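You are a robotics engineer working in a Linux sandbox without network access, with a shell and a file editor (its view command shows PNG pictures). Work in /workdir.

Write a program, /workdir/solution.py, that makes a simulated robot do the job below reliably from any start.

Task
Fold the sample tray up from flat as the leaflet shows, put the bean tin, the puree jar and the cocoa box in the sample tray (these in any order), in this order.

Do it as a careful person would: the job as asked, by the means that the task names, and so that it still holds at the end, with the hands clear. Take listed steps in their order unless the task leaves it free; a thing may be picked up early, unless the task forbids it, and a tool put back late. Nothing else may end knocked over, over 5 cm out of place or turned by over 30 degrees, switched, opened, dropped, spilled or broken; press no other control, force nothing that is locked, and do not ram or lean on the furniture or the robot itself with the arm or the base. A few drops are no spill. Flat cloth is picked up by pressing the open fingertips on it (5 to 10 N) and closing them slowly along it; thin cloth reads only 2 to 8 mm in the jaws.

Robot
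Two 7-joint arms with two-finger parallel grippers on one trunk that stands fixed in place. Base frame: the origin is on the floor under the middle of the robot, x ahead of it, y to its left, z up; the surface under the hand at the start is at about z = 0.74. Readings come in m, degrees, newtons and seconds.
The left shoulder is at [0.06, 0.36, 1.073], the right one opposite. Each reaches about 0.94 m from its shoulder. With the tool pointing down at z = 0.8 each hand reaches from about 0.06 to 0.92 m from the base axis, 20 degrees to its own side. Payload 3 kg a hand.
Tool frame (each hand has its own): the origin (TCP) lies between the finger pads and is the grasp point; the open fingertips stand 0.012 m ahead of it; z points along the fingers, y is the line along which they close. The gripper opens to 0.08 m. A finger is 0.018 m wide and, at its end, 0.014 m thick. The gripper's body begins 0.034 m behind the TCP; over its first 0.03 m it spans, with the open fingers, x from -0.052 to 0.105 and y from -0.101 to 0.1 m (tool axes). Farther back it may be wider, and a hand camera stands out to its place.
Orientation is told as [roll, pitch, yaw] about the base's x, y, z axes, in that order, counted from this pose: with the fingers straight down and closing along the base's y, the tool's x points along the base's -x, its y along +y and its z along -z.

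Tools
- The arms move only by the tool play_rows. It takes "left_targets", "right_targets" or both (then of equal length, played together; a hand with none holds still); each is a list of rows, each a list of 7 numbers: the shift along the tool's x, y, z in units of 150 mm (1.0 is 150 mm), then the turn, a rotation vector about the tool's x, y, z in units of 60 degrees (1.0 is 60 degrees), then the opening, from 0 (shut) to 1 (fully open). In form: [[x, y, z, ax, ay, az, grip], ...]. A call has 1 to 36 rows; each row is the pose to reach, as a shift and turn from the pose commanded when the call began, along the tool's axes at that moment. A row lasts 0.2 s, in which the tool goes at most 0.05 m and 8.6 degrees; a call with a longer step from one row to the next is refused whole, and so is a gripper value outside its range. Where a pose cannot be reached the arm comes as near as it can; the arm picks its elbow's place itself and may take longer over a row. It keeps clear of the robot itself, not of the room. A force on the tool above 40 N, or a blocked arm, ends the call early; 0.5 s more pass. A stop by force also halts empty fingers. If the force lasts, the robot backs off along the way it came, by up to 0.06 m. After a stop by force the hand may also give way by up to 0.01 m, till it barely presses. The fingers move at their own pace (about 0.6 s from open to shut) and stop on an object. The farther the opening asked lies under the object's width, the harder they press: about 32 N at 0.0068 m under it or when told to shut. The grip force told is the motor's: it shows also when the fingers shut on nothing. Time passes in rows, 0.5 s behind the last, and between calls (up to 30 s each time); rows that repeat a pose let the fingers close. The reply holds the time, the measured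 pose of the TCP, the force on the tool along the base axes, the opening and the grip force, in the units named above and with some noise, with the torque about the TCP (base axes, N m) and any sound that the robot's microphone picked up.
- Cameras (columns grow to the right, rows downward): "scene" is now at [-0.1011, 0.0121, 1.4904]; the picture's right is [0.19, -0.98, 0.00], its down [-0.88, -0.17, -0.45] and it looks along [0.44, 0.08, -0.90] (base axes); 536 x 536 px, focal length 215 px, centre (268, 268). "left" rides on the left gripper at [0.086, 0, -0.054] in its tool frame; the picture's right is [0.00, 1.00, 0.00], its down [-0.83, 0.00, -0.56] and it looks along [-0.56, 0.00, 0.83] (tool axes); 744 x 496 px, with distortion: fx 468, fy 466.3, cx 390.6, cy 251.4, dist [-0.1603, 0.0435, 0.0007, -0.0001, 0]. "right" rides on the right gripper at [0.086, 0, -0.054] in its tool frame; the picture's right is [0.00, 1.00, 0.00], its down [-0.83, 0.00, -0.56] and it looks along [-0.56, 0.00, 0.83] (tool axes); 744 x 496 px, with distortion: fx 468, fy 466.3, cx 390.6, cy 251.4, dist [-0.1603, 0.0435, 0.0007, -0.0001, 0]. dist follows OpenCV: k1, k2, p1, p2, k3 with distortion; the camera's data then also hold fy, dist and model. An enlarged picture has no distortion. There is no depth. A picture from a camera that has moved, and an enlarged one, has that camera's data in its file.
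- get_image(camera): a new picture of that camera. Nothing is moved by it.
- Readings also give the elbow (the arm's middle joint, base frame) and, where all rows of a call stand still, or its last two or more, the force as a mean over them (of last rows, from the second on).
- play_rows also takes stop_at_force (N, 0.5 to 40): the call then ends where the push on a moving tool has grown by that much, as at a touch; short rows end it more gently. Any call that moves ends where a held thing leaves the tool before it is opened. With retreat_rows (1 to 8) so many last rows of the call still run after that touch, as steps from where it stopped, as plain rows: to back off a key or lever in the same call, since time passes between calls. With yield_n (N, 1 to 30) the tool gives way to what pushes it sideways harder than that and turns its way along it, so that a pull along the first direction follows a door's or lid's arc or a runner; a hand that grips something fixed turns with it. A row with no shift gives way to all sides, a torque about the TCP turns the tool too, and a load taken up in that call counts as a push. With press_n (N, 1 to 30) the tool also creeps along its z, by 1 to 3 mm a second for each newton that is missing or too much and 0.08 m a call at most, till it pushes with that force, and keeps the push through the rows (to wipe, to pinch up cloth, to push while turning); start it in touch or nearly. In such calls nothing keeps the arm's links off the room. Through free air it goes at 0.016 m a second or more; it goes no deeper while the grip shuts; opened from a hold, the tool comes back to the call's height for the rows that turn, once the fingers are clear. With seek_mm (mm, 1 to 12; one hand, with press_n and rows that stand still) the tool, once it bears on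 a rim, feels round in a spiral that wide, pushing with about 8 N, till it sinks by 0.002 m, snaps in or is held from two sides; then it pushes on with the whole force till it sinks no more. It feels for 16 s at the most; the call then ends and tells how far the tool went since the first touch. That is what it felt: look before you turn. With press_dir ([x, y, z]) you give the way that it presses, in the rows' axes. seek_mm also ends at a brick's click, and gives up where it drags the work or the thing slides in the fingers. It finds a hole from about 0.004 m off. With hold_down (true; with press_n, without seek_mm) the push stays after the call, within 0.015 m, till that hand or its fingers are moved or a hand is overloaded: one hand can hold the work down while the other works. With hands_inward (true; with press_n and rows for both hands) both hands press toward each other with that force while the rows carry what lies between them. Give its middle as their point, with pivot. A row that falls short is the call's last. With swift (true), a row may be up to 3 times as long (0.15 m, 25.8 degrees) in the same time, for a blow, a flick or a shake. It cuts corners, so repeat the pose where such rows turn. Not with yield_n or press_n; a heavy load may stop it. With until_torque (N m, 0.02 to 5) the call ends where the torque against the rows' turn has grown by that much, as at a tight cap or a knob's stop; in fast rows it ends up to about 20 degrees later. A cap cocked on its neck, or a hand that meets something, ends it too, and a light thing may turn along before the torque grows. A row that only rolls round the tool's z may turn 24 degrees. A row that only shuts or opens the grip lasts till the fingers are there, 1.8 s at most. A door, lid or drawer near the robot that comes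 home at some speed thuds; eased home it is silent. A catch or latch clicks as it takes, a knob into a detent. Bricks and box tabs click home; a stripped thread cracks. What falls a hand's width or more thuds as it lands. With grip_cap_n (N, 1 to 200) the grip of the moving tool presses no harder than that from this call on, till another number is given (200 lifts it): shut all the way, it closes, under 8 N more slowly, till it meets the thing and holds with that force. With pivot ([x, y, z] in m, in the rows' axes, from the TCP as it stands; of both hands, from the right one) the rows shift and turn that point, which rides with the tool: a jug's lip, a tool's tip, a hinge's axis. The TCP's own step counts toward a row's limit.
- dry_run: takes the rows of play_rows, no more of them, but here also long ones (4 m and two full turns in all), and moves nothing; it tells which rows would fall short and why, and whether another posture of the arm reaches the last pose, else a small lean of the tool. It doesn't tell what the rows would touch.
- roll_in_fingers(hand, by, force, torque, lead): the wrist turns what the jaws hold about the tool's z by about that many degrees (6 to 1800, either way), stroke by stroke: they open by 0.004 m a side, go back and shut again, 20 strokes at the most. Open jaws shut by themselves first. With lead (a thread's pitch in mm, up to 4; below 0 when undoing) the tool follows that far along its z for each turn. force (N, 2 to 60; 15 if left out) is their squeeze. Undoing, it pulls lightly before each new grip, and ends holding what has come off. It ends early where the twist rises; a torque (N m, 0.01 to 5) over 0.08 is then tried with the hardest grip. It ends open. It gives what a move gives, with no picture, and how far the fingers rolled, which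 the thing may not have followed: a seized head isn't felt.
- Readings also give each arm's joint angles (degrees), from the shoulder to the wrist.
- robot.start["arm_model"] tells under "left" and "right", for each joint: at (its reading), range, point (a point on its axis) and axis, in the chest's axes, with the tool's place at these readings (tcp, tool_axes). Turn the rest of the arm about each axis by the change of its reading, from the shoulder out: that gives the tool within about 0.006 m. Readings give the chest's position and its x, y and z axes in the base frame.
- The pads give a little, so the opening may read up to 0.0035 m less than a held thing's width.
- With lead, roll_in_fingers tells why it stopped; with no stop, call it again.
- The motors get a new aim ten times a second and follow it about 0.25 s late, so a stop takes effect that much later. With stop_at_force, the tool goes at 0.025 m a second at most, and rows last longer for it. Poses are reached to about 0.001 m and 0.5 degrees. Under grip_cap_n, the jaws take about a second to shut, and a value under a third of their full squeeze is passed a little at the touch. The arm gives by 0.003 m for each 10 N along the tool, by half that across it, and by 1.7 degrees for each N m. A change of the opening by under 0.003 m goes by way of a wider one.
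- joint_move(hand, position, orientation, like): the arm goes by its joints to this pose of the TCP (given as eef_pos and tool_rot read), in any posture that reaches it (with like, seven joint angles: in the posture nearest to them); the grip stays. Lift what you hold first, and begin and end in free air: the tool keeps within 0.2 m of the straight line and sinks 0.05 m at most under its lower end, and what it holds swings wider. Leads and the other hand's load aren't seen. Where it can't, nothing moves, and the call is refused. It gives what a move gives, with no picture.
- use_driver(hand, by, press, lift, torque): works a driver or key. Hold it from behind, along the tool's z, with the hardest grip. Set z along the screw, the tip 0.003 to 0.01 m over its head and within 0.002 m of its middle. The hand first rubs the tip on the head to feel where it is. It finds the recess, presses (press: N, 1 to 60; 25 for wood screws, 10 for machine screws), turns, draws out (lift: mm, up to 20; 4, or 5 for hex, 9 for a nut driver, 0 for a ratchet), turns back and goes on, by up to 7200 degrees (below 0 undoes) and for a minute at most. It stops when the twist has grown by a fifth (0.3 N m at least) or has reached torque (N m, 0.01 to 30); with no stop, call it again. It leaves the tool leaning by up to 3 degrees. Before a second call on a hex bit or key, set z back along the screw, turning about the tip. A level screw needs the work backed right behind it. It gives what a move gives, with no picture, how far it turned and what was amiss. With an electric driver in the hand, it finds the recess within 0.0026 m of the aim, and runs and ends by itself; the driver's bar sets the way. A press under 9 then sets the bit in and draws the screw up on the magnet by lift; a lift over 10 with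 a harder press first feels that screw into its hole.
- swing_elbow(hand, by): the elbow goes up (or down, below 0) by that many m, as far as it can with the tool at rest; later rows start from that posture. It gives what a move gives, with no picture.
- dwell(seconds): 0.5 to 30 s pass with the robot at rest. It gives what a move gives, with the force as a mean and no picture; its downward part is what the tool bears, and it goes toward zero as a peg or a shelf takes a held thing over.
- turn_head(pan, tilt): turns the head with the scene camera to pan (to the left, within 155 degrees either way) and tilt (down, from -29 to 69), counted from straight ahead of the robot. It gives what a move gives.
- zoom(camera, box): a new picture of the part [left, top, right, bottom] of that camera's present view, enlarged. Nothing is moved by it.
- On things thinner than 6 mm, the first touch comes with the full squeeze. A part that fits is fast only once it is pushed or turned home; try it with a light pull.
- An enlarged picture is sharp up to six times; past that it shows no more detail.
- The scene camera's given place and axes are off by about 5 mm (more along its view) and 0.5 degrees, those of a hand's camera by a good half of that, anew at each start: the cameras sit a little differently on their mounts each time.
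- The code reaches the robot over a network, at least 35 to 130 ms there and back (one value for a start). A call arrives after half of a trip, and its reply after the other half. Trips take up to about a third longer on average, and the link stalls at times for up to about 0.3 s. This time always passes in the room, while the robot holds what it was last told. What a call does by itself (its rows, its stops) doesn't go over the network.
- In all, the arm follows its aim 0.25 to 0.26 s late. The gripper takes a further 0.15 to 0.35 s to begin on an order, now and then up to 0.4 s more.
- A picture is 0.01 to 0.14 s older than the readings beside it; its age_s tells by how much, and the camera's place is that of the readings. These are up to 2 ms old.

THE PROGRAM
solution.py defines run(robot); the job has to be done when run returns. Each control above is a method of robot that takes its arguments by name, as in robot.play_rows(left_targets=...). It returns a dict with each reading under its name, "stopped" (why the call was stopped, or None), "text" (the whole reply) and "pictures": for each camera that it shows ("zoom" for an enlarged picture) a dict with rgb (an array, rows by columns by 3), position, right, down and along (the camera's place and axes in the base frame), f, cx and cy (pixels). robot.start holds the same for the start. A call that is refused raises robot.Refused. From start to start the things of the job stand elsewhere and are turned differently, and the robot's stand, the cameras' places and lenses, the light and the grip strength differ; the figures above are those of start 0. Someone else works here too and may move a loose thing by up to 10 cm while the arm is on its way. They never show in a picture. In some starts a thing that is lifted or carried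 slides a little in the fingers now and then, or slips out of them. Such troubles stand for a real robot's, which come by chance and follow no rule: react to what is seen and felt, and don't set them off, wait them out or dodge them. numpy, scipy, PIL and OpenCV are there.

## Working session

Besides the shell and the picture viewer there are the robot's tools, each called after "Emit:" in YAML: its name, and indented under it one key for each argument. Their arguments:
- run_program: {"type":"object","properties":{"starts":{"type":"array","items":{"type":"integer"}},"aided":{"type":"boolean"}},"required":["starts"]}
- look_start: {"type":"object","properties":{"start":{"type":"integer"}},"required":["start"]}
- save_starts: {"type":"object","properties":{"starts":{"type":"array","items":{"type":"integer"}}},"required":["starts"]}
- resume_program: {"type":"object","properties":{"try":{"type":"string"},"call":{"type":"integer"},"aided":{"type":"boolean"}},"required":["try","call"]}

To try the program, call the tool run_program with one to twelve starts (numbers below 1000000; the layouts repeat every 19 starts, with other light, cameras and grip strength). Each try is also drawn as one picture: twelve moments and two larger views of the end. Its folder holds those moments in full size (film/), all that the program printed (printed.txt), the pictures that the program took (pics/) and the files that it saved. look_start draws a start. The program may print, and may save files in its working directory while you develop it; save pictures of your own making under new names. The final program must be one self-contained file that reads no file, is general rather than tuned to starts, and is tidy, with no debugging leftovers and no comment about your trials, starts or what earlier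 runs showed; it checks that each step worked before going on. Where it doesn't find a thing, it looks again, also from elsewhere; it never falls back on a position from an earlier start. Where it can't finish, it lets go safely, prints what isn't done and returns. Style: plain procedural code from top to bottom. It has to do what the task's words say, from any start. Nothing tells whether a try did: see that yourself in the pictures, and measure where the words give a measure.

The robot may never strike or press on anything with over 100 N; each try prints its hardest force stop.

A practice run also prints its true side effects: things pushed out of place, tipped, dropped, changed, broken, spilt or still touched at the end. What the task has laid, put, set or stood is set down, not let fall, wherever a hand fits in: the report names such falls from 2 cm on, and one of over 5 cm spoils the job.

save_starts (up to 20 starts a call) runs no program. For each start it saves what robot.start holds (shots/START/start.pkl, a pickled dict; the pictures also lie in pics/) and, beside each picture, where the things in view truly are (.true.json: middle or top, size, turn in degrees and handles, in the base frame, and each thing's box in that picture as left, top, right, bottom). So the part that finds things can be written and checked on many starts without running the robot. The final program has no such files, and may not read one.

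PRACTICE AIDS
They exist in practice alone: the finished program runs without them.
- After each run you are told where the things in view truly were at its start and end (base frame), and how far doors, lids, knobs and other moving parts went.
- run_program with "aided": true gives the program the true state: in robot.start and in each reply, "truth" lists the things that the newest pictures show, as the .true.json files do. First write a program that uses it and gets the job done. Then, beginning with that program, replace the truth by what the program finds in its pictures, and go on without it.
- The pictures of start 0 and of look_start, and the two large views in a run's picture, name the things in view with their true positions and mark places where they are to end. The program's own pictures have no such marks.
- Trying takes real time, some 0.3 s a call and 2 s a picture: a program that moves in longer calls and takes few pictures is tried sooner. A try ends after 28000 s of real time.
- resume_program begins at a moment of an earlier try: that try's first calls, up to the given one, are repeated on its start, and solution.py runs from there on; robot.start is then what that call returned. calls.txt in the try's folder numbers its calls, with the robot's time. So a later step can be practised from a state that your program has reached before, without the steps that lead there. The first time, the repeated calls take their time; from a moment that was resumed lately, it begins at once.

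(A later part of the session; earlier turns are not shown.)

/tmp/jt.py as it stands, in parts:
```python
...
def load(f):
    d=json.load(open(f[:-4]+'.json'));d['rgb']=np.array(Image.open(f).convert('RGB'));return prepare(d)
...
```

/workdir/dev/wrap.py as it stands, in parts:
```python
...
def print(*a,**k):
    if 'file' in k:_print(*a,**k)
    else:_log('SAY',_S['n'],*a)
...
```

Emit:
run_program:
  starts: [1007,1008,1002,1003,1004,22,49,70]
  aided: true

```text
start 1007: the program ran to its end; ended at 231 s after 150 calls; force stops 0; side effects: none; picture: runs/066_start1007/film.png
truly, at the start (base frame, m): sample tray middle [0.496, 0.041, 0.741], turned 84.0 degrees; bean tin middle [0.476, 0.354, 0.765], turned 27.0 degrees; sample tray inside top [0.492, 0.041, 0.742], turned 84.0 degrees; puree jar middle [0.576, -0.257, 0.764], turned 158.0 degrees; cocoa box middle [0.36, -0.274, 0.763], turned -75.0 degrees; sample tray left inner wall middle [0.474, -0.154, 0.741], turned to 0.0 degrees (shut 90.0, open 0.0); sample tray left wall top middle [0.478, -0.123, 0.741], turned to 0.0 degrees (shut 90.0, open 0.0); sample tray right front ear middle [0.603, 0.163, 0.741], turned to 0.0 degrees (shut 90.0, open 0.0); sample tray left front ear middle [0.574, -0.101, 0.741], turned to 0.0 degrees (shut 90.0, open 0.0); sample tray left outer wall middle [0.481, -0.093, 0.741], turned to 0.0 degrees (shut 90.0, open 0.0); leaflet middle [0.806, 0.039, 0.873], turned -94.0 degrees; sample tray right inner wall middle [0.517, 0.235, 0.741], turned to 0.0 degrees (shut 90.0, open 0.0); sample tray right wall top middle [0.514, 0.205, 0.741], turned to 0.0 degrees (shut 90.0, open 0.0); sample tray right outer wall middle [0.51, 0.175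, 0.741], turned to 0.0 degrees (shut 90.0, open 0.0); sample tray left back ear middle [0.389, -0.081, 0.741], turned to 0.0 degrees (shut 90.0, open 0.0); sample tray front wall middle [0.59, 0.031, 0.741], turned to 0.0 degrees (shut 90.0, open 0.0)
truly, at the end (base frame, m): sample tray middle [0.404, -0.008, 0.741], turned 90.0 degrees; bean tin middle [0.472, 0.42, 0.765], turned 27.0 degrees; sample tray inside top [0.4, -0.008, 0.742], turned 90.0 degrees; puree jar middle [0.627, -0.28, 0.764], turned 163.0 degrees; cocoa box middle [0.369, -0.409, 0.763], turned -75.0 degrees; sample tray back wall middle [0.309, -0.008, 0.741], turned to 0.0 degrees (shut 90.0, open 0.0); sample tray front wall middle [0.499, -0.008, 0.741], turned to 0.0 degrees (shut 90.0, open 0.0); sample tray right outer wall middle [0.404, 0.127, 0.741], turned to 0.0 degrees (shut 90.0, open 0.0); sample tray left outer wall middle [0.404, -0.142, 0.741], turned to 0.0 degrees (shut 90.0, open 0.0); sample tray right back ear middle [0.311, 0.125, 0.741], turned to 0.0 degrees (shut 90.0, open 0.0); sample tray right wall top middle [0.404, 0.158, 0.741], turned to -0.0 degrees (shut 90.0, open 0.0); sample tray right front ear middle [0.497, 0.125, 0.741], turned to 0.0 degrees (shut 90.0, open 0.0); sample tray left back ear middle [0.311, -0.141, 0.741], turned to 0.0 degrees (shut 90.0, open 0.0); sample tray left wall top middle [0.404, -0.173, 0.741], turned to 0.4 degrees (shut 90.0, open 0.0); sample tray left front ear middle [0.497, -0.14, 0.741], turned to 0.0 degrees (shut 90.0, open 0.0); sample tray right inner wall middle [0.404, 0.188, 0.741], turned to -0.0 degrees (shut 90.0, open 0.0)
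truly, parts that move: sample tray left inner wall turns from 90 (shut) to 0 (open) degrees: 0 at the start, 0 to 0.1 on the way, 0.1 at the end; sample tray left wall top turns from 90 (shut) to 0 (open) degrees: 0 at the start, -0.1 to 0.4 on the way, 0.4 at the end; sample tray right front ear turns from 90 (shut) to 0 (open) degrees: 0 at the start, 0 to 0 on the way, 0 at the end; sample tray left front ear turns from 90 (shut) to 0 (open) degrees: 0 at the start, 0 to 0 on the way, 0 at the end; sample tray left outer wall turns from 90 (shut) to 0 (open) degrees: 0 at the start, 0 to 0 on the way, 0 at the end; sample tray right inner wall turns from 90 (shut) to 0 (open) degrees: 0 at the start, 0 to 0 on the way, -0 at the end; sample tray right wall top turns from 90 (shut) to 0 (open) degrees: 0 at the start, 0 to 0.6 on the way, -0 at the end; sample tray right outer wall turns from 90 (shut) to 0 (open) degrees: 0 at the start, 0 to 0 on the way, 0 at the end

start 1008: the program ran to its end; ended at 175 s after 105 calls; force stops 0; side effects: none; picture: runs/066_start1008/film.png
truly, at the start (base frame, m): sample tray middle [0.519, 0.003, 0.741], turned -58.0 degrees; bean tin middle [0.496, 0.425, 0.765], turned 161.0 degrees; sample tray inside top [0.522, 0.005, 0.742], turned -58.0 degrees; puree jar middle [0.513, -0.305, 0.764], turned 155.0 degrees; cocoa box middle [0.407, -0.384, 0.763], turned -166.0 degrees; sample tray right inner wall middle [0.623, -0.163, 0.741], turned to 0.0 degrees (shut 90.0, open 0.0); sample tray right front ear middle [0.511, -0.159, 0.741], turned to 0.0 degrees (shut 90.0, open 0.0); sample tray right wall top middle [0.607, -0.137, 0.741], turned to 0.0 degrees (shut 90.0, open 0.0);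 sample tray right outer wall middle [0.59, -0.111, 0.741], turned to 0.0 degrees (shut 90.0, open 0.0); sample tray right back ear middle [0.668, -0.061, 0.741], turned to 0.0 degrees (shut 90.0, open 0.0); sample tray left back ear middle [0.527, 0.165, 0.741], turned to 0.0 degrees (shut 90.0, open 0.0); leaflet middle [0.795, -0.048, 0.873], turned -95.0 degrees; sample tray back wall middle [0.599, 0.053, 0.741], turned to 0.0 degrees (shut 90.0, open 0.0); sample tray front wall middle [0.439, -0.048, 0.741], turned to 0.0 degrees (shut 90.0, open 0.0); sample tray left outer wall middle [0.448, 0.117, 0.741], turned to 0.0 degrees (shut 90.0, open 0.0); sample tray left wall top middle [0.431, 0.143, 0.741], turned to 0.0 degrees (shut 90.0, open 0.0)
truly, at the end (base frame, m): sample tray middle [0.416, -0.001, 0.741], turned -89.0 degrees; bean tin middle [0.496, 0.425, 0.765], turned 161.0 degrees; sample tray inside top [0.42, -0.001, 0.742], turned -89.0 degrees; puree jar middle [0.513, -0.305, 0.764], turned 155.0 degrees; cocoa box middle [0.359, -0.451, 0.763], turned -166.0 degrees; sample tray front wall middle [0.321, -0.003, 0.741], turned to 0.0 degrees (shut 90.0, open 0.0); sample tray back wall middle [0.51, 0.0, 0.741], turned to 0.0 degrees (shut 90.0, open 0.0); sample tray left outer wall middle [0.413, 0.133, 0.741], turned to 0.0 degrees (shut 90.0, open 0.0); sample tray right outer wall middle [0.418, -0.136, 0.741], turned to 0.0 degrees (shut 90.0, open 0.0); sample tray left front ear middle [0.32, 0.13, 0.741], turned to 0.0 degrees (shut 90.0, open 0.0); sample tray left wall top middle [0.413, 0.164, 0.741], turned to 0.0 degrees (shut 90.0, open 0.0); sample tray left back ear middle [0.506, 0.133, 0.741], turned to 0.0 degrees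 (shut 90.0, open 0.0); sample tray right front ear middle [0.325, -0.136, 0.741], turned to 0.0 degrees (shut 90.0, open 0.0); sample tray right wall top middle [0.419, -0.166, 0.741], turned to 0.3 degrees (shut 90.0, open 0.0); sample tray right back ear middle [0.511, -0.132, 0.741], turned to 0.0 degrees (shut 90.0, open 0.0); sample tray left inner wall middle [0.412, 0.194, 0.741], turned to 0.0 degrees (shut 90.0, open 0.0)
truly, parts that move: sample tray right inner wall turns from 90 (shut) to 0 (open) degrees: 0 at the start, 0 to 0 on the way, -0 at the end; sample tray right front ear turns from 90 (shut) to 0 (open) degrees: 0 at the start, 0 to 0 on the way, 0 at the end; sample tray right wall top turns from 90 (shut) to 0 (open) degrees: 0 at the start, 0 to 0.6 on the way, 0.3 at the end; sample tray right outer wall turns from 90 (shut) to 0 (open) degrees: 0 at the start, 0 to 0.1 on the way, 0 at the end; sample tray right back ear turns from 90 (shut) to 0 (open) degrees: 0 at the start, 0 to 0 on the way, 0 at the end; sample tray left back ear turns from 90 (shut) to 0 (open) degrees: 0 at the start, 0 to 0 on the way, 0 at the end; sample tray back wall turns from 90 (shut) to 0 (open) degrees: 0 at the start, 0 to 0 on the way, 0 at the end; sample tray front wall turns from 90 (shut) to 0 (open) degrees: 0 at the start, 0 to 0 on the way, 0 at the end

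start 1002: the program ran to its end; ended at 257 s after 156 calls; force stops 4, the hardest at 40 N; side effects: none; picture: runs/066_start1002/film.png
truly, at the start (base frame, m): sample tray middle [0.44, -0.135, 0.741], turned -118.0 degrees; bean tin middle [0.483, 0.3, 0.765], turned -62.0 degrees; sample tray inside top [0.444, -0.137, 0.742], turned -118.0 degrees; puree jar middle [0.641, -0.202, 0.764], turned -48.0 degrees; cocoa box middle [0.633, -0.317, 0.763], turned -119.0 degrees; sample tray right back ear middle [0.461, -0.296, 0.741], turned to 0.0 degrees (shut 90.0, open 0.0); sample tray left inner wall middle [0.532, 0.038, 0.741], turned to 0.0 degrees (shut 90.0, open 0.0); sample tray left wall top middle [0.517, 0.011, 0.741], turned to 0.0 degrees (shut 90.0, open 0.0); sample tray left front ear middle [0.42, 0.025, 0.741], turned to 0.0 degrees (shut 90.0, open 0.0); sample tray left outer wall middle [0.503, -0.017, 0.741], turned to 0.0 degrees (shut 90.0, open 0.0); sample tray back wall middle [0.524, -0.18, 0.741], turned to 0.0 degrees (shut 90.0, open 0.0); sample tray right outer wall middle [0.378, -0.254, 0.741], turned to 0.0 degrees (shut 90.0, open 0.0); sample tray right inner wall middle [0.349, -0.309, 0.741], turned to 0.0 degrees (shut 90.0, open 0.0); sample tray left back ear middle [0.585, -0.061, 0.741], turned to 0.0 degrees (shut 90.0, open 0.0); sample tray front wall middle [0.357, -0.091, 0.741], turned to 0.0 degrees (shut 90.0, open 0.0); sample tray right front ear middle [0.296, -0.21, 0.741], turned to 0.0 degrees (shut 90.0, open 0.0)
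truly, at the end (base frame, m): sample tray middle [0.466, -0.014, 0.741], turned -92.0 degrees; bean tin middle [0.525, 0.389, 0.765], turned -62.0 degrees; sample tray inside top [0.47, -0.015, 0.742], turned -92.0 degrees; puree jar middle [0.641, -0.202, 0.764], turned -48.0 degrees; cocoa box middle [0.633, -0.317, 0.763], turned -119.0 degrees; sample tray front wall middle [0.371, -0.011, 0.741], turned to 0.1 degrees (shut 90.0, open 0.0); sample tray back wall middle [0.56, -0.018, 0.741], turned to 0.1 degrees (shut 90.0, open 0.0); sample tray left outer wall middle [0.47, 0.12, 0.741], turned to 0.0 degrees (shut 90.0, open 0.0); sample tray left front ear middle [0.377, 0.121, 0.741], turned to 0.0 degrees (shut 90.0, open 0.0); sample tray right outer wall middle [0.461, -0.149, 0.741], turned to 0.0 degrees (shut 90.0, open 0.0); sample tray left wall top middle [0.471, 0.151, 0.741], turned to -0.1 degrees (shut 90.0, open 0.0); sample tray left back ear middle [0.563, 0.115, 0.741], turned to 0.0 degrees (shut 90.0, open 0.0); sample tray right front ear middle [0.368, -0.144, 0.741], turned to 0.1 degrees (shut 90.0, open 0.0); sample tray right wall top middle [0.46, -0.18, 0.741], turned to 0.5 degrees (shut 90.0, open 0.0); sample tray right back ear middle [0.554, -0.15, 0.741], turned to 0.0 degrees (shut 90.0, open 0.0); sample tray left inner wall middle [0.472, 0.181, 0.741], turned to 0.2 degrees (shut 90.0, open 0.0)
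truly, parts that move: sample tray right back ear turns from 90 (shut) to 0 (open) degrees: 0 at the start, 0 to 0 on the way, 0 at the end; sample tray left inner wall turns from 90 (shut) to 0 (open) degrees: 0 at the start, 0 to 0.3 on the way, 0.2 at the end; sample tray left wall top turns from 90 (shut) to 0 (open) degrees: 0 at the start, -0.1 to 0.1 on the way, -0.1 at the end; sample tray left front ear turns from 90 (shut) to 0 (open) degrees: 0 at the start, 0 to 0 on the way, 0 at the end; sample tray left outer wall turns from 90 (shut) to 0 (open) degrees: 0 at the start, 0 to 0 on the way, 0 at the end; sample tray back wall turns from 90 (shut) to 0 (open) degrees: 0 at the start, 0 to 0.1 on the way, 0.1 at the end; sample tray right outer wall turns from 90 (shut) to 0 (open) degrees: 0 at the start, 0 to 0 on the way, 0 at the end; sample tray right inner wall turns from 90 (shut) to 0 (open) degrees: 0 at the start, 0 to 0 on the way, -0 at the end

start 1003: the program ran to its end; ended at 223 s after 141 calls; force stops 0; side effects: none; picture: runs/066_start1003/film.png
truly, at the start (base frame, m): sample tray middle [0.69, -0.022, 0.741], turned -87.0 degrees; bean tin middle [0.536, 0.259, 0.765], turned 103.0 degrees; sample tray inside top [0.694, -0.022, 0.742], turned -87.0 degrees; puree jar middle [0.6, -0.26, 0.764], turned -75.0 degrees; cocoa box middle [0.755, -0.298, 0.763], turned -19.0 degrees; sample tray left inner wall middle [0.68, 0.173, 0.741], turned to 0.0 degrees (shut 90.0, open 0.0); sample tray left wall top middle [0.682, 0.143, 0.741], turned to 0.0 degrees (shut 90.0, open 0.0); sample tray left outer wall middle [0.683, 0.112, 0.741], turned to 0.0 degrees (shut 90.0, open 0.0); sample tray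 left front ear middle [0.59, 0.105, 0.741], turned to 0.0 degrees (shut 90.0, open 0.0); sample tray right front ear middle [0.605, -0.16, 0.741], turned to 0.0 degrees (shut 90.0, open 0.0); sample tray left back ear middle [0.776, 0.115, 0.741], turned to 0.0 degrees (shut 90.0, open 0.0); sample tray right inner wall middle [0.701, -0.218, 0.741], turned to 0.0 degrees (shut 90.0, open 0.0); sample tray right wall top middle [0.699, -0.187, 0.741], turned to 0.0 degrees (shut 90.0, open 0.0); sample tray right outer wall middle [0.697, -0.157, 0.741], turned to 0.0 degrees (shut 90.0, open 0.0); sample tray front wall middle [0.596, -0.027, 0.741], turned to 0.0 degrees (shut 90.0, open 0.0); sample tray back wall middle [0.785, -0.017, 0.741], turned to 0.0 degrees (shut 90.0, open 0.0)
truly, at the end (base frame, m): sample tray middle [0.6, 0.007, 0.741], turned -90.0 degrees; bean tin middle [0.521, 0.3, 0.765], turned 103.0 degrees; sample tray inside top [0.604, 0.007, 0.742], turned -90.0 degrees; puree jar middle [0.52, -0.31, 0.764], turned -75.0 degrees; cocoa box middle [0.755, -0.298, 0.763], turned -19.0 degrees; sample tray front wall middle [0.505, 0.007, 0.741], turned to 0.0 degrees (shut 90.0, open 0.0); sample tray back wall middle [0.694, 0.006, 0.741], turned to 0.0 degrees (shut 90.0, open 0.0); sample tray left outer wall middle [0.601, 0.141, 0.741], turned to 0.0 degrees (shut 90.0, open 0.0); sample tray left front ear middle [0.508, 0.14, 0.741], turned to 0.0 degrees (shut 90.0, open 0.0); sample tray left wall top middle [0.601, 0.172, 0.741], turned to 0.3 degrees (shut 90.0, open 0.0); sample tray right outer wall middle [0.599, -0.128, 0.741], turned to 0.0 degrees (shut 90.0, open 0.0); sample tray left back ear middle [0.694, 0.139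, 0.741], turned to 0.0 degrees (shut 90.0, open 0.0); sample tray right front ear middle [0.506, -0.126, 0.741], turned to 0.0 degrees (shut 90.0, open 0.0); sample tray left inner wall middle [0.601, 0.202, 0.741], turned to -0.0 degrees (shut 90.0, open 0.0); sample tray right back ear middle [0.692, -0.127, 0.741], turned to 0.0 degrees (shut 90.0, open 0.0); sample tray right wall top middle [0.599, -0.159, 0.741], turned to -0.0 degrees (shut 90.0, open 0.0)
truly, parts that move: sample tray left inner wall turns from 90 (shut) to 0 (open) degrees: 0 at the start, 0 to 0 on the way, -0 at the end; sample tray left wall top turns from 90 (shut) to 0 (open) degrees: 0 at the start, 0 to 0.3 on the way, 0.3 at the end; sample tray left outer wall turns from 90 (shut) to 0 (open) degrees: 0 at the start, 0 to 0 on the way, 0 at the end; sample tray left front ear turns from 90 (shut) to 0 (open) degrees: 0 at the start, 0 to 0 on the way, 0 at the end; sample tray right front ear turns from 90 (shut) to 0 (open) degrees: 0 at the start, 0 to 0 on the way, 0 at the end; sample tray left back ear turns from 90 (shut) to 0 (open) degrees: 0 at the start, 0 to 0 on the way, 0 at the end; sample tray right inner wall turns from 90 (shut) to 0 (open) degrees: 0 at the start, 0 to 0 on the way, 0 at the end; sample tray right wall top turns from 90 (shut) to 0 (open) degrees: 0 at the start, 0 to 0.7 on the way, -0 at the end

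start 1004: the program ran to its end; ended at 165 s after 106 calls; force stops 0; side effects: none; picture: runs/066_start1004/film.png
truly, at the start (base frame, m): sample tray middle [0.379, 0.025, 0.741], turned -118.0 degrees; bean tin middle [0.603, 0.456, 0.765], turned -162.0 degrees; sample tray inside top [0.382, 0.023, 0.742], turned -118.0 degrees; puree jar middle [0.376, -0.235, 0.764], turned -19.0 degrees; cocoa box middle [0.467, -0.286, 0.763], turned 123.0 degrees; sample tray left inner wall middle [0.471, 0.197, 0.741], turned to 0.0 degrees (shut 90.0, open 0.0); sample tray left wall top middle [0.457, 0.171, 0.741], turned to 0.0 degrees (shut 90.0, open 0.0); leaflet middle [0.706, 0.098, 0.873], turned -102.0 degrees; sample tray left outer wall middle [0.442, 0.144, 0.741], turned to 0.0 degrees (shut 90.0, open 0.0); sample tray left back ear middle [0.524, 0.098, 0.741], turned to 0.0 degrees (shut 90.0, open 0.0); sample tray left front ear middle [0.36, 0.186, 0.741], turned to 0.0 degrees (shut 90.0, open 0.0); sample tray back wall middle [0.462, -0.02, 0.741], turned to 0.0 degrees (shut 90.0, open 0.0); sample tray right back ear middle [0.398, -0.136, 0.741], turned to 0.0 degrees (shut 90.0, open 0.0); sample tray front wall middle [0.295, 0.07, 0.741], turned to 0.0 degrees (shut 90.0, open 0.0); espresso cup middle [0.81, 0.41, 0.768], turned -10.0 degrees; sample tray right inner wall middle [0.286, -0.147, 0.741], turned to 0.0 degrees (shut 90.0, open 0.0)
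truly, at the end (base frame, m): sample tray middle [0.361, 0.006, 0.741], turned -92.0 degrees; bean tin middle [0.603, 0.456, 0.765], turned -162.0 degrees; sample tray inside top [0.365, 0.005, 0.742], turned -92.0 degrees; puree jar middle [0.43, -0.39, 0.764], turned -19.0 degrees; cocoa box middle [0.467, -0.286, 0.763], turned 123.0 degrees; sample tray front wall middle [0.266, 0.009, 0.741], turned to 0.1 degrees (shut 90.0, open 0.0); sample tray back wall middle [0.455, 0.002, 0.741], turned to 0.0 degrees (shut 90.0, open 0.0); sample tray left outer wall middle [0.366, 0.14, 0.741], turned to -0.0 degrees (shut 90.0, open 0.0); sample tray left front ear middle [0.273, 0.142, 0.741], turned to 0.0 degrees (shut 90.0, open 0.0); sample tray right outer wall middle [0.356, -0.129, 0.741], turned to -0.0 degrees (shut 90.0, open 0.0); sample tray left wall top middle [0.367, 0.171, 0.741], turned to 0.7 degrees (shut 90.0, open 0.0); sample tray left back ear middle [0.459, 0.135, 0.741], turned to 0.0 degrees (shut 90.0, open 0.0); sample tray right front ear middle [0.263, -0.124, 0.741], turned to 0.0 degrees (shut 90.0, open 0.0); sample tray right wall top middle [0.355, -0.16, 0.741], turned to 0.1 degrees (shut 90.0, open 0.0); sample tray right back ear middle [0.449, -0.131, 0.741], turned to 0.0 degrees (shut 90.0, open 0.0); sample tray left inner wall middle [0.368, 0.201, 0.741], turned to -0.0 degrees (shut 90.0, open 0.0)
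truly, parts that move: sample tray left inner wall turns from 90 (shut) to 0 (open) degrees: 0 at the start, 0 to 0 on the way, -0 at the end; sample tray left wall top turns from 90 (shut) to 0 (open) degrees: 0 at the start, 0 to 0.7 on the way, 0.7 at the end; sample tray left outer wall turns from 90 (shut) to 0 (open) degrees: 0 at the start, 0 to 0 on the way, -0 at the end; sample tray left back ear turns from 90 (shut) to 0 (open) degrees: 0 at the start, 0 to 0 on the way, 0 at the end; sample tray left front ear turns from 90 (shut) to 0 (open) degrees: 0 at the start, 0 to 0 on the way, 0 at the end; sample tray back wall turns from 90 (shut) to 0 (open) degrees: 0 at the start, 0 to 0 on the way, 0 at the end; sample tray right back ear turns from 90 (shut) to 0 (open) degrees: 0 at the start, 0 to 0 on the way, 0 at the end; sample tray front wall turns from 90 (shut) to 0 (open) degrees: 0 at the start, 0 to 0.1 on the way, 0.1 at the end

start 22: the program ran to its end; ended at 281 s after 169 calls; force stops 1, the hardest at 40 N; side effects: none; picture: runs/066_start22/film.png
truly, at the start (base frame, m): sample tray middle [0.467, -0.231, 0.741], turned -80.0 degrees; bean tin middle [0.348, 0.465, 0.765], turned 31.0 degrees; sample tray inside top [0.471, -0.23, 0.742], turned -80.0 degrees; puree jar middle [0.303, -0.216, 0.764], turned -17.0 degrees; cocoa box middle [0.517, 0.074, 0.763], turned -54.0 degrees; leaflet middle [0.798, 0.002, 0.873], turned -93.0 degrees; sample tray right outer wall middle [0.491, -0.363, 0.741], turned to 0.0 degrees (shut 90.0, open 0.0); sample tray right wall top middle [0.496, -0.393, 0.741], turned to 0.0 degrees (shut 90.0, open 0.0); sample tray right front ear middle [0.399, -0.378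, 0.741], turned to 0.0 degrees (shut 90.0, open 0.0); sample tray right inner wall middle [0.502, -0.423, 0.741], turned to 0.0 degrees (shut 90.0, open 0.0); sample tray right back ear middle [0.582, -0.345, 0.741], turned to 0.0 degrees (shut 90.0, open 0.0); sample tray front wall middle [0.374, -0.248, 0.741], turned to 0.0 degrees (shut 90.0, open 0.0); sample tray back wall middle [0.56, -0.214, 0.741], turned to 0.0 degrees (shut 90.0, open 0.0); sample tray left back ear middle [0.534, -0.083, 0.741], turned to 0.0 degrees (shut 90.0, open 0.0); sample tray left inner wall middle [0.431, -0.038, 0.741], turned to 0.0 degrees (shut 90.0, open 0.0); sample tray left wall top middle [0.437, -0.068, 0.741], turned to 0.0 degrees (shut 90.0, open 0.0)
truly, at the end (base frame, m): sample tray middle [0.418, -0.019, 0.741], turned -90.0 degrees; bean tin middle [0.348, 0.465, 0.765], turned 31.0 degrees; sample tray inside top [0.422, -0.019, 0.742], turned -90.0 degrees; puree jar middle [0.336, -0.521, 0.764], turned -17.0 degrees; cocoa box middle [0.538, 0.3, 0.763], turned -53.0 degrees; sample tray front wall middle [0.323, -0.019, 0.741], turned to 0.1 degrees (shut 90.0, open 0.0); sample tray back wall middle [0.512, -0.019, 0.741], turned to 0.1 degrees (shut 90.0, open 0.0); sample tray left outer wall middle [0.417, 0.116, 0.741], turned to 0.0 degrees (shut 90.0, open 0.0); sample tray left front ear middle [0.324, 0.114, 0.741], turned to 0.0 degrees (shut 90.0, open 0.0); sample tray right outer wall middle [0.418, -0.153, 0.741], turned to 0.0 degrees (shut 90.0, open 0.0); sample tray left wall top middle [0.417, 0.146, 0.741], turned to -0.2 degrees (shut 90.0, open 0.0); sample tray left back ear middle [0.51, 0.114, 0.741], turned to 0.0 degrees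 (shut 90.0, open 0.0); sample tray right front ear middle [0.325, -0.152, 0.741], turned to 0.0 degrees (shut 90.0, open 0.0); sample tray right back ear middle [0.511, -0.151, 0.741], turned to 0.0 degrees (shut 90.0, open 0.0); sample tray right wall top middle [0.418, -0.184, 0.741], turned to 0.6 degrees (shut 90.0, open 0.0); sample tray left inner wall middle [0.417, 0.177, 0.741], turned to 0.2 degrees (shut 90.0, open 0.0)
truly, parts that move: sample tray right outer wall turns from 90 (shut) to 0 (open) degrees: 0 at the start, 0 to 0 on the way, 0 at the end; sample tray right wall top turns from 90 (shut) to 0 (open) degrees: 0 at the start, 0 to 0.6 on the way, 0.6 at the end; sample tray right front ear turns from 90 (shut) to 0 (open) degrees: 0 at the start, 0 to 0.1 on the way, 0 at the end; sample tray right inner wall turns from 90 (shut) to 0 (open) degrees: 0 at the start, 0 to 0 on the way, -0 at the end; sample tray right back ear turns from 90 (shut) to 0 (open) degrees: 0 at the start, 0 to 0 on the way, 0 at the end; sample tray front wall turns from 90 (shut) to 0 (open) degrees: 0 at the start, 0 to 0.1 on the way, 0.1 at the end; sample tray back wall turns from 90 (shut) to 0 (open) degrees: 0 at the start, 0 to 0.1 on the way, 0.1 at the end; sample tray left back ear turns from 90 (shut) to 0 (open) degrees: 0 at the start, 0 to 0 on the way, 0 at the end

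start 49: the program ran to its end; ended at 189 s after 122 calls; force stops 0; side effects: none; picture: runs/066_start49/film.png
truly, at the start (base frame, m): sample tray middle [0.428, -0.052, 0.741], turned -68.0 degrees; bean tin middle [0.382, 0.252, 0.765], turned 163.0 degrees; sample tray inside top [0.432, -0.051, 0.742], turned -68.0 degrees; puree jar middle [0.579, -0.343, 0.764], turned -89.0 degrees; cocoa box middle [0.406, -0.348, 0.763], turned -90.0 degrees; sample tray left back ear middle [0.463, 0.106, 0.741], turned to 0.0 degrees (shut 90.0, open 0.0); sample tray back wall middle [0.516, -0.016, 0.741], turned to 0.0 degrees (shut 90.0, open 0.0); sample tray left outer wall middle [0.377, 0.072, 0.741], turned to 0.0 degrees (shut 90.0, open 0.0); sample tray left wall top middle [0.365, 0.101, 0.741], turned to 0.0 degrees (shut 90.0, open 0.0); sample tray left inner wall middle [0.353, 0.129, 0.741], turned to 0.0 degrees (shut 90.0, open 0.0); sample tray right inner wall middle [0.503, -0.233, 0.741], turned to 0.0 degrees (shut 90.0, open 0.0); sample tray right wall top middle [0.491, -0.205, 0.741], turned to 0.0 degrees (shut 90.0, open 0.0); sample tray left front ear middle [0.291, 0.035, 0.741], turned to 0.0 degrees (shut 90.0, open 0.0); sample tray right outer wall middle [0.48, -0.177, 0.741], turned to 0.0 degrees (shut 90.0, open 0.0); sample tray front wall middle [0.341, -0.088, 0.741], turned to 0.0 degrees (shut 90.0, open 0.0); sample tray right front ear middle [0.393, -0.211, 0.741], turned to 0.0 degrees (shut 90.0, open 0.0)
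truly, at the end (base frame, m): sample tray middle [0.366, -0.002, 0.741], turned -89.0 degrees; bean tin middle [0.507, 0.301, 0.765], turned 163.0 degrees; sample tray inside top [0.37, -0.002, 0.742], turned -89.0 degrees; puree jar middle [0.579, -0.343, 0.764], turned -89.0 degrees; cocoa box middle [0.369, -0.42, 0.763], turned -90.0 degrees; sample tray front wall middle [0.271, -0.004, 0.741], turned to 0.1 degrees (shut 90.0, open 0.0); sample tray back wall middle [0.46, -0.001, 0.741], turned to 0.1 degrees (shut 90.0, open 0.0); sample tray left outer wall middle [0.364, 0.132, 0.741], turned to -0.0 degrees (shut 90.0, open 0.0); sample tray right outer wall middle [0.368, -0.137, 0.741], turned to -0.0 degrees (shut 90.0, open 0.0); sample tray left front ear middle [0.271, 0.129, 0.741], turned to 0.0 degrees (shut 90.0, open 0.0); sample tray left wall top middle [0.363, 0.163, 0.741], turned to 0.0 degrees (shut 90.0, open 0.0); sample tray left back ear middle [0.457, 0.132, 0.741], turned to 0.0 degrees (shut 90.0, open 0.0); sample tray right front ear middle [0.275, -0.137, 0.741], turned to 0.0 degrees (shut 90.0, open 0.0); sample tray right back ear middle [0.461, -0.134, 0.741], turned to 0.0 degrees (shut 90.0, open 0.0); sample tray right wall top middle [0.368, -0.168, 0.741], turned to 0.4 degrees (shut 90.0, open 0.0); sample tray left inner wall middle [0.363, 0.193, 0.741], turned to 0.2 degrees (shut 90.0, open 0.0)
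truly, parts that move: sample tray left back ear turns from 90 (shut) to 0 (open) degrees: 0 at the start, 0 to 0 on the way, 0 at the end; sample tray back wall turns from 90 (shut) to 0 (open) degrees: 0 at the start, 0 to 0.1 on the way, 0.1 at the end; sample tray left outer wall turns from 90 (shut) to 0 (open) degrees: 0 at the start, 0 to 0 on the way, -0 at the end; sample tray left wall top turns from 90 (shut) to 0 (open) degrees: 0 at the start, -0.3 to 0.3 on the way, 0 at the end; sample tray left inner wall turns from 90 (shut) to 0 (open) degrees: 0 at the start, 0 to 0.3 on the way, 0.2 at the end; sample tray right inner wall turns from 90 (shut) to 0 (open) degrees: 0 at the start, 0 to 0 on the way, -0 at the end; sample tray right wall top turns from 90 (shut) to 0 (open) degrees: 0 at the start, 0 to 0.6 on the way, 0.4 at the end; sample tray left front ear turns from 90 (shut) to 0 (open) degrees: 0 at the start, 0 to 0 on the way, 0 at the end

start 70: the program ran to its end; ended at 172 s after 100 calls; force stops 0; side effects: none; picture: runs/066_start70/film.png
truly, at the start (base frame, m): sample tray middle [0.695, 0.114, 0.741], turned -122.0 degrees; bean tin middle [0.614, 0.408, 0.765], turned 163.0 degrees; sample tray inside top [0.699, 0.112, 0.742], turned -122.0 degrees; puree jar middle [0.714, -0.269, 0.764], turned 4.0 degrees; cocoa box middle [0.623, -0.42, 0.763], turned 169.0 degrees; sample tray front wall middle [0.615, 0.164, 0.741], turned to 0.0 degrees (shut 90.0, open 0.0); sample tray right front ear middle [0.546, 0.05, 0.741], turned to 0.0 degrees (shut 90.0, open 0.0); sample tray left front ear middle [0.687, 0.276, 0.741], turned to 0.0 degrees (shut 90.0, open 0.0); sample tray right outer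 wall middle [0.624, 0.0, 0.741], turned to 0.0 degrees (shut 90.0, open 0.0); sample tray right inner wall middle [0.591, -0.052, 0.741], turned to 0.0 degrees (shut 90.0, open 0.0); sample tray right wall top middle [0.607, -0.027, 0.741], turned to 0.0 degrees (shut 90.0, open 0.0); sample tray left outer wall middle [0.766, 0.228, 0.741], turned to 0.0 degrees (shut 90.0, open 0.0); sample tray right back ear middle [0.704, -0.048, 0.741], turned to 0.0 degrees (shut 90.0, open 0.0); sample tray left wall top middle [0.783, 0.254, 0.741], turned to 0.0 degrees (shut 90.0, open 0.0); sample tray back wall middle [0.775, 0.063, 0.741], turned to 0.0 degrees (shut 90.0, open 0.0); sample tray left inner wall middle [0.799, 0.28, 0.741], turned to 0.0 degrees (shut 90.0, open 0.0)
truly, at the end (base frame, m): sample tray middle [0.568, 0.01, 0.741], turned -92.0 degrees; bean tin middle [0.614, 0.408, 0.765], turned 163.0 degrees; sample tray inside top [0.572, 0.01, 0.742], turned -92.0 degrees; puree jar middle [0.714, -0.269, 0.764], turned 4.0 degrees; cocoa box middle [0.623, -0.42, 0.763], turned 169.0 degrees; sample tray front wall middle [0.473, 0.013, 0.741], turned to 0.1 degrees (shut 90.0, open 0.0); sample tray back wall middle [0.663, 0.006, 0.741], turned to 0.0 degrees (shut 90.0, open 0.0); sample tray left outer wall middle [0.573, 0.144, 0.741], turned to 0.0 degrees (shut 90.0, open 0.0); sample tray left front ear middle [0.48, 0.146, 0.741], turned to 0.0 degrees (shut 90.0, open 0.0); sample tray right outer wall middle [0.563, -0.125, 0.741], turned to 0.0 degrees (shut 90.0, open 0.0); sample tray left wall top middle [0.574, 0.175, 0.741], turned to 0.5 degrees (shut 90.0, open 0.0); sample tray left back ear middle [0.666, 0.139, 0.741],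 turned to 0.0 degrees (shut 90.0, open 0.0); sample tray right front ear middle [0.47, -0.12, 0.741], turned to 0.0 degrees (shut 90.0, open 0.0); sample tray left inner wall middle [0.575, 0.205, 0.741], turned to 0.0 degrees (shut 90.0, open 0.0); sample tray right wall top middle [0.562, -0.155, 0.741], turned to -0.0 degrees (shut 90.0, open 0.0); sample tray right back ear middle [0.656, -0.126, 0.741], turned to 0.0 degrees (shut 90.0, open 0.0)
truly, parts that move: sample tray front wall turns from 90 (shut) to 0 (open) degrees: 0 at the start, 0 to 0.1 on the way, 0.1 at the end; sample tray right front ear turns from 90 (shut) to 0 (open) degrees: 0 at the start, 0 to 0 on the way, 0 at the end; sample tray left front ear turns from 90 (shut) to 0 (open) degrees: 0 at the start, 0 to 0 on the way, 0 at the end; sample tray right outer wall turns from 90 (shut) to 0 (open) degrees: 0 at the start, 0 to 0.1 on the way, 0 at the end; sample tray right inner wall turns from 90 (shut) to 0 (open) degrees: 0 at the start, 0 to 0.5 on the way, 0 at the end; sample tray right wall top turns from 90 (shut) to 0 (open) degrees: 0 at the start, -0.4 to 0.2 on the way, -0 at the end; sample tray left outer wall turns from 90 (shut) to 0 (open) degrees: 0 at the start, 0 to 0 on the way, 0 at the end; sample tray right back ear turns from 90 (shut) to 0 (open) degrees: 0 at the start, 0 to 0 on the way, 0 at the end
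```

```bash
cd /workdir; grep -h "CALX\|CRASH" runs/066*/log.txt; cat > /tmp/t4.py <<'E'
import pickle,glob,numpy as np
np.set_printoptions(precision=1,suppress=True)
for r in sorted(glob.glob('/workdir/runs/066*')):
    o=pickle.load(open(r+'/cal.pkl','rb'));t=np.array([*o[0][4][:2],0])*1e3
    s=r[14:]+' raw0 %s '%(o[0][2]-t)
    for sel in (range(6),(0,1,2,3),(1,2,3)):
        A=np.vstack([np.hstack([np.eye(3)[:,:2],o[i][3]*(o[i][0]=='left'),o[i][3]*(o[i][0]=='right')]) for i in sel]);b=np.hstack([o[i][2] for i in sel])
        x=np.linalg.lstsq(A,b,rcond=None)[0];s+='| %s res %.1f '%(o[0][2]-o[0][3]@x[2:5]-t,abs(A@x-b).max())
    print(s)
E
python3 /tmp/t4.py; grep -h "^CAL" runs/066_start1004/log.txt; grep -B3 -A1 "its limit" runs/066_start1002/log.txt | grep -v "^RAISE\|^SAY" | cut -c1-230
```

```text
066_start1002 raw0 [-5.4  1.5  3.2] | [1. 0. 0.] res 0.6 | [1.5 0.2 0. ] res 0.3 | [1.6 0.2 0. ] res 0.0 
066_start1003 raw0 [-1.5 -0.1 -0.8] | [ 0.4 -0.5  0.1] res 0.5 | [ 0.5 -0.7  0.1] res 0.3 | [ 0.6 -0.7  0.1] res 0.1 
066_start1004 raw0 [-5.2  1.5  3.2] | [0.5 0.6 0. ] res 0.5 | [0.5 0.2 0. ] res 0.3 | [0.5 0.1 0. ] res 0.3 
066_start1007 raw0 [-3.  -3.6 -5.8] | [ 0.1  0.7 -0.2] res 0.7 | [-0.4  0.5 -0.2] res 0.2 | [-0.3  0.5 -0.3] res 0.0 
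066_start1008 raw0 [-1.3 -2.9  8.2] | [-0.3 -0.7  0.3] res 0.6 | [-0.7 -1.1  0.3] res 0.3 | [-0.7 -1.1  0.4] res 0.1 
066_start22 raw0 [ 0.2 -2.6  5.5] | [-0.6  0.5  0.2] res 0.4 | [-1.   0.5  0.2] res 0.3 | [-0.9  0.5  0.4] res 0.1 
066_start49 raw0 [ 3.2 -5.   0.5] | [ 0.2 -1.5 -0.3] res 0.3 | [ 0.4 -1.6 -0.3] res 0.3 | [ 0.4 -1.6 -0.5] res 0.0 
066_start70 raw0 [-4.6  1.4 -1.5] | [-0.5  0.4  0. ] res 0.3 | [-0.5  0.5  0. ] res 0.2 | [-0.5  0.5  0. ] res 0.0 
CAL left 0 [-5.2 1.5 3.2] [24.8 2.9 18.0 130.1 16.2 67.6 31.1]
CAL left -50 [-2.2 5.5 3.0] [27.9 9.2 21.8 121.7 -4.7 75.1 0.0]
CAL left 50 [-4.2 -3.3 3.5] [24.4 -7.3 18.5 144.7 37.4 48.8 63.4]
CAL right 0 [-1.7 2.5 -5.2] [-5.3 10.9 52.0 125.4 11.4 64.9 43.5]
CAL right -50 [-0.4 3.7 -5.5] [-6.5 -3.2 50.4 139.2 38.8 46.6 68.6]
CAL right 50 [-1.7 -0.0 -4.8] [10.1 13.7 43.8 119.3 -6.4 76.1 10.4]
#34 slide<bring_blank l [1.8 112.1 2.3] F [-2.2 0.5 7.7] g79.8 r [0.7 -113.2 2.2] F [-0.7 -1.5 8.7] g80.0 t50 j12,2
#35 slide<bring_blank l [1.8 112.1 2.3] F [-4.0 1.5 7.7] g79.8 r [0.7 -113.2 2.2] F [-0.7 -2.1 9.4] g80.0 t51 j12,2
#36 slide<bring_blank l [-4.9 121.3 2.2] F [2.5 -1.8 7.0] g79.9 r [1.2 -104.2 2.0] F [0.3 -4.2 10.5] g80.0 t54 j11,3
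#37 slide<bring_blank l [-11.2 128.2 2.2] F [-0.6 -0.1 1.7] g79.7 r [2.7 -94.2 2.3] F [-0.1 0.4 1.1] g80.0 stopped in row 9 (right hand): F passed its limit at 40 N  t56 j11,5
#38 travel<park l [-342.0 558.3 318.4] F [-0.0 -0.1 -1.2] g79.8 r [142.8 -363.4 318.9] F [-0.0 0.9 0.3] g80.0 t61 j-15,-6
--
#49 slide<bring_blank l [1.3 111.7 2.0] F [-0.8 0.7 2.8] g79.7 r [-0.4 -112.7 2.3] F [-0.5 -0.1 2.5] g80.0 t77 j12,5
#50 slide<bring_blank l [1.4 111.7 1.9] F [-1.6 -0.3 5.0] g79.7 r [-0.4 -112.8 2.2] F [1.7 -1.0 8.5] g80.0 t78 j12,5
#51 slide<bring_blank l [1.4 111.7 1.9] F [-2.5 1.5 7.8] g79.7 r [-0.4 -112.8 2.2] F [1.9 -0.7 8.6] g80.0 t80 j12,5
#52 slide<bring_blank l [-1.9 116.4 2.3] F [-0.8 0.3 0.4] g79.8 r [-0.0 -107.8 2.2] F [-0.4 0.0 -0.4] g80.0 stopped in row 8 (right hand): F passed its limit at 40 N  t82 j11,6
#53 travel<park l [-320.6 555.3 320.0] F [0.4 -0.2 -0.2] g79.8 r [134.3 -377.8 319.5] F [0.5 0.1 0.0] g80.0 t86 j-14,-2
--
#71 slide<bring_blank l [-25.7 150.2 2.2] F [3.4 -2.1 8.4] g79.5 r [5.3 -70.1 2.1] F [-0.5 -3.4 8.8] g80.0 t119 j10,14
#72 slide<bring_blank l [-32.9 159.3 2.1] F [2.7 -4.0 9.2] g79.7 r [6.3 -59.4 2.1] F [-1.4 -3.7 10.4] g79.9 t122 j9,16
#73 slide<bring_blank l [-40.3 167.8 2.3] F [2.0 -2.3 9.8] g79.7 r [8.0 -48.5 2.0] F [-0.5 -3.1 7.9] g80.0 t125 j8,17
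#74 slide<bring_blank l [-47.1 176.7 2.2] F [-0.0 -0.2 0.6] g80.1 r [9.2 -37.9 2.2] F [-0.1 -0.6 0.2] g80.0 stopped in row 10 (right hand): F passed its limit at 40 N  t127 j8,18
#75 travel<park l [-322.2 555.3 320.0] F [-0.1 -0.8 -0.5] g80.1 r [134.4 -377.9 319.7] F [0.3 0.7 0.2] g80.0 t131 j-16,4
--
#90 slide<bring_blank l [-7.4 130.8 2.2] F [2.9 -1.4 8.7] g80.0 r [7.0 -91.0 2.3] F [-1.2 -4.0 10.1] g79.8 t154 j8,20
#91 slide<bring_blank l [-11.7 141.4 2.2] F [1.1 -1.6 9.2] g79.1 r [10.9 -80.1 2.1] F [-2.6 -2.4 7.0] g80.1 t157 j8,21
#92 slide<bring_blank l [-16.4 150.7 2.3] F [2.4 -1.7 10.1] g79.9 r [13.6 -70.2 2.3] F [-2.3 -5.2 12.0] g80.0 t160 j7,22
#93 slide<bring_blank l [-17.8 152.2 2.3] F [-0.5 -0.0 1.1] g80.0 r [12.9 -68.4 2.4] F [0.4 -0.7 0.7] g80.1 stopped in row 3 (right hand): F passed its limit at 40 N  t161 j8,22
#94 travel<park l [-193.3 562.0 320.1] F [-0.1 -0.6 -1.1] g80.0 r [53.4 -449.8 319.7] F [0.2 -0.3 0.4] g80.1 t165 j-16,7
```

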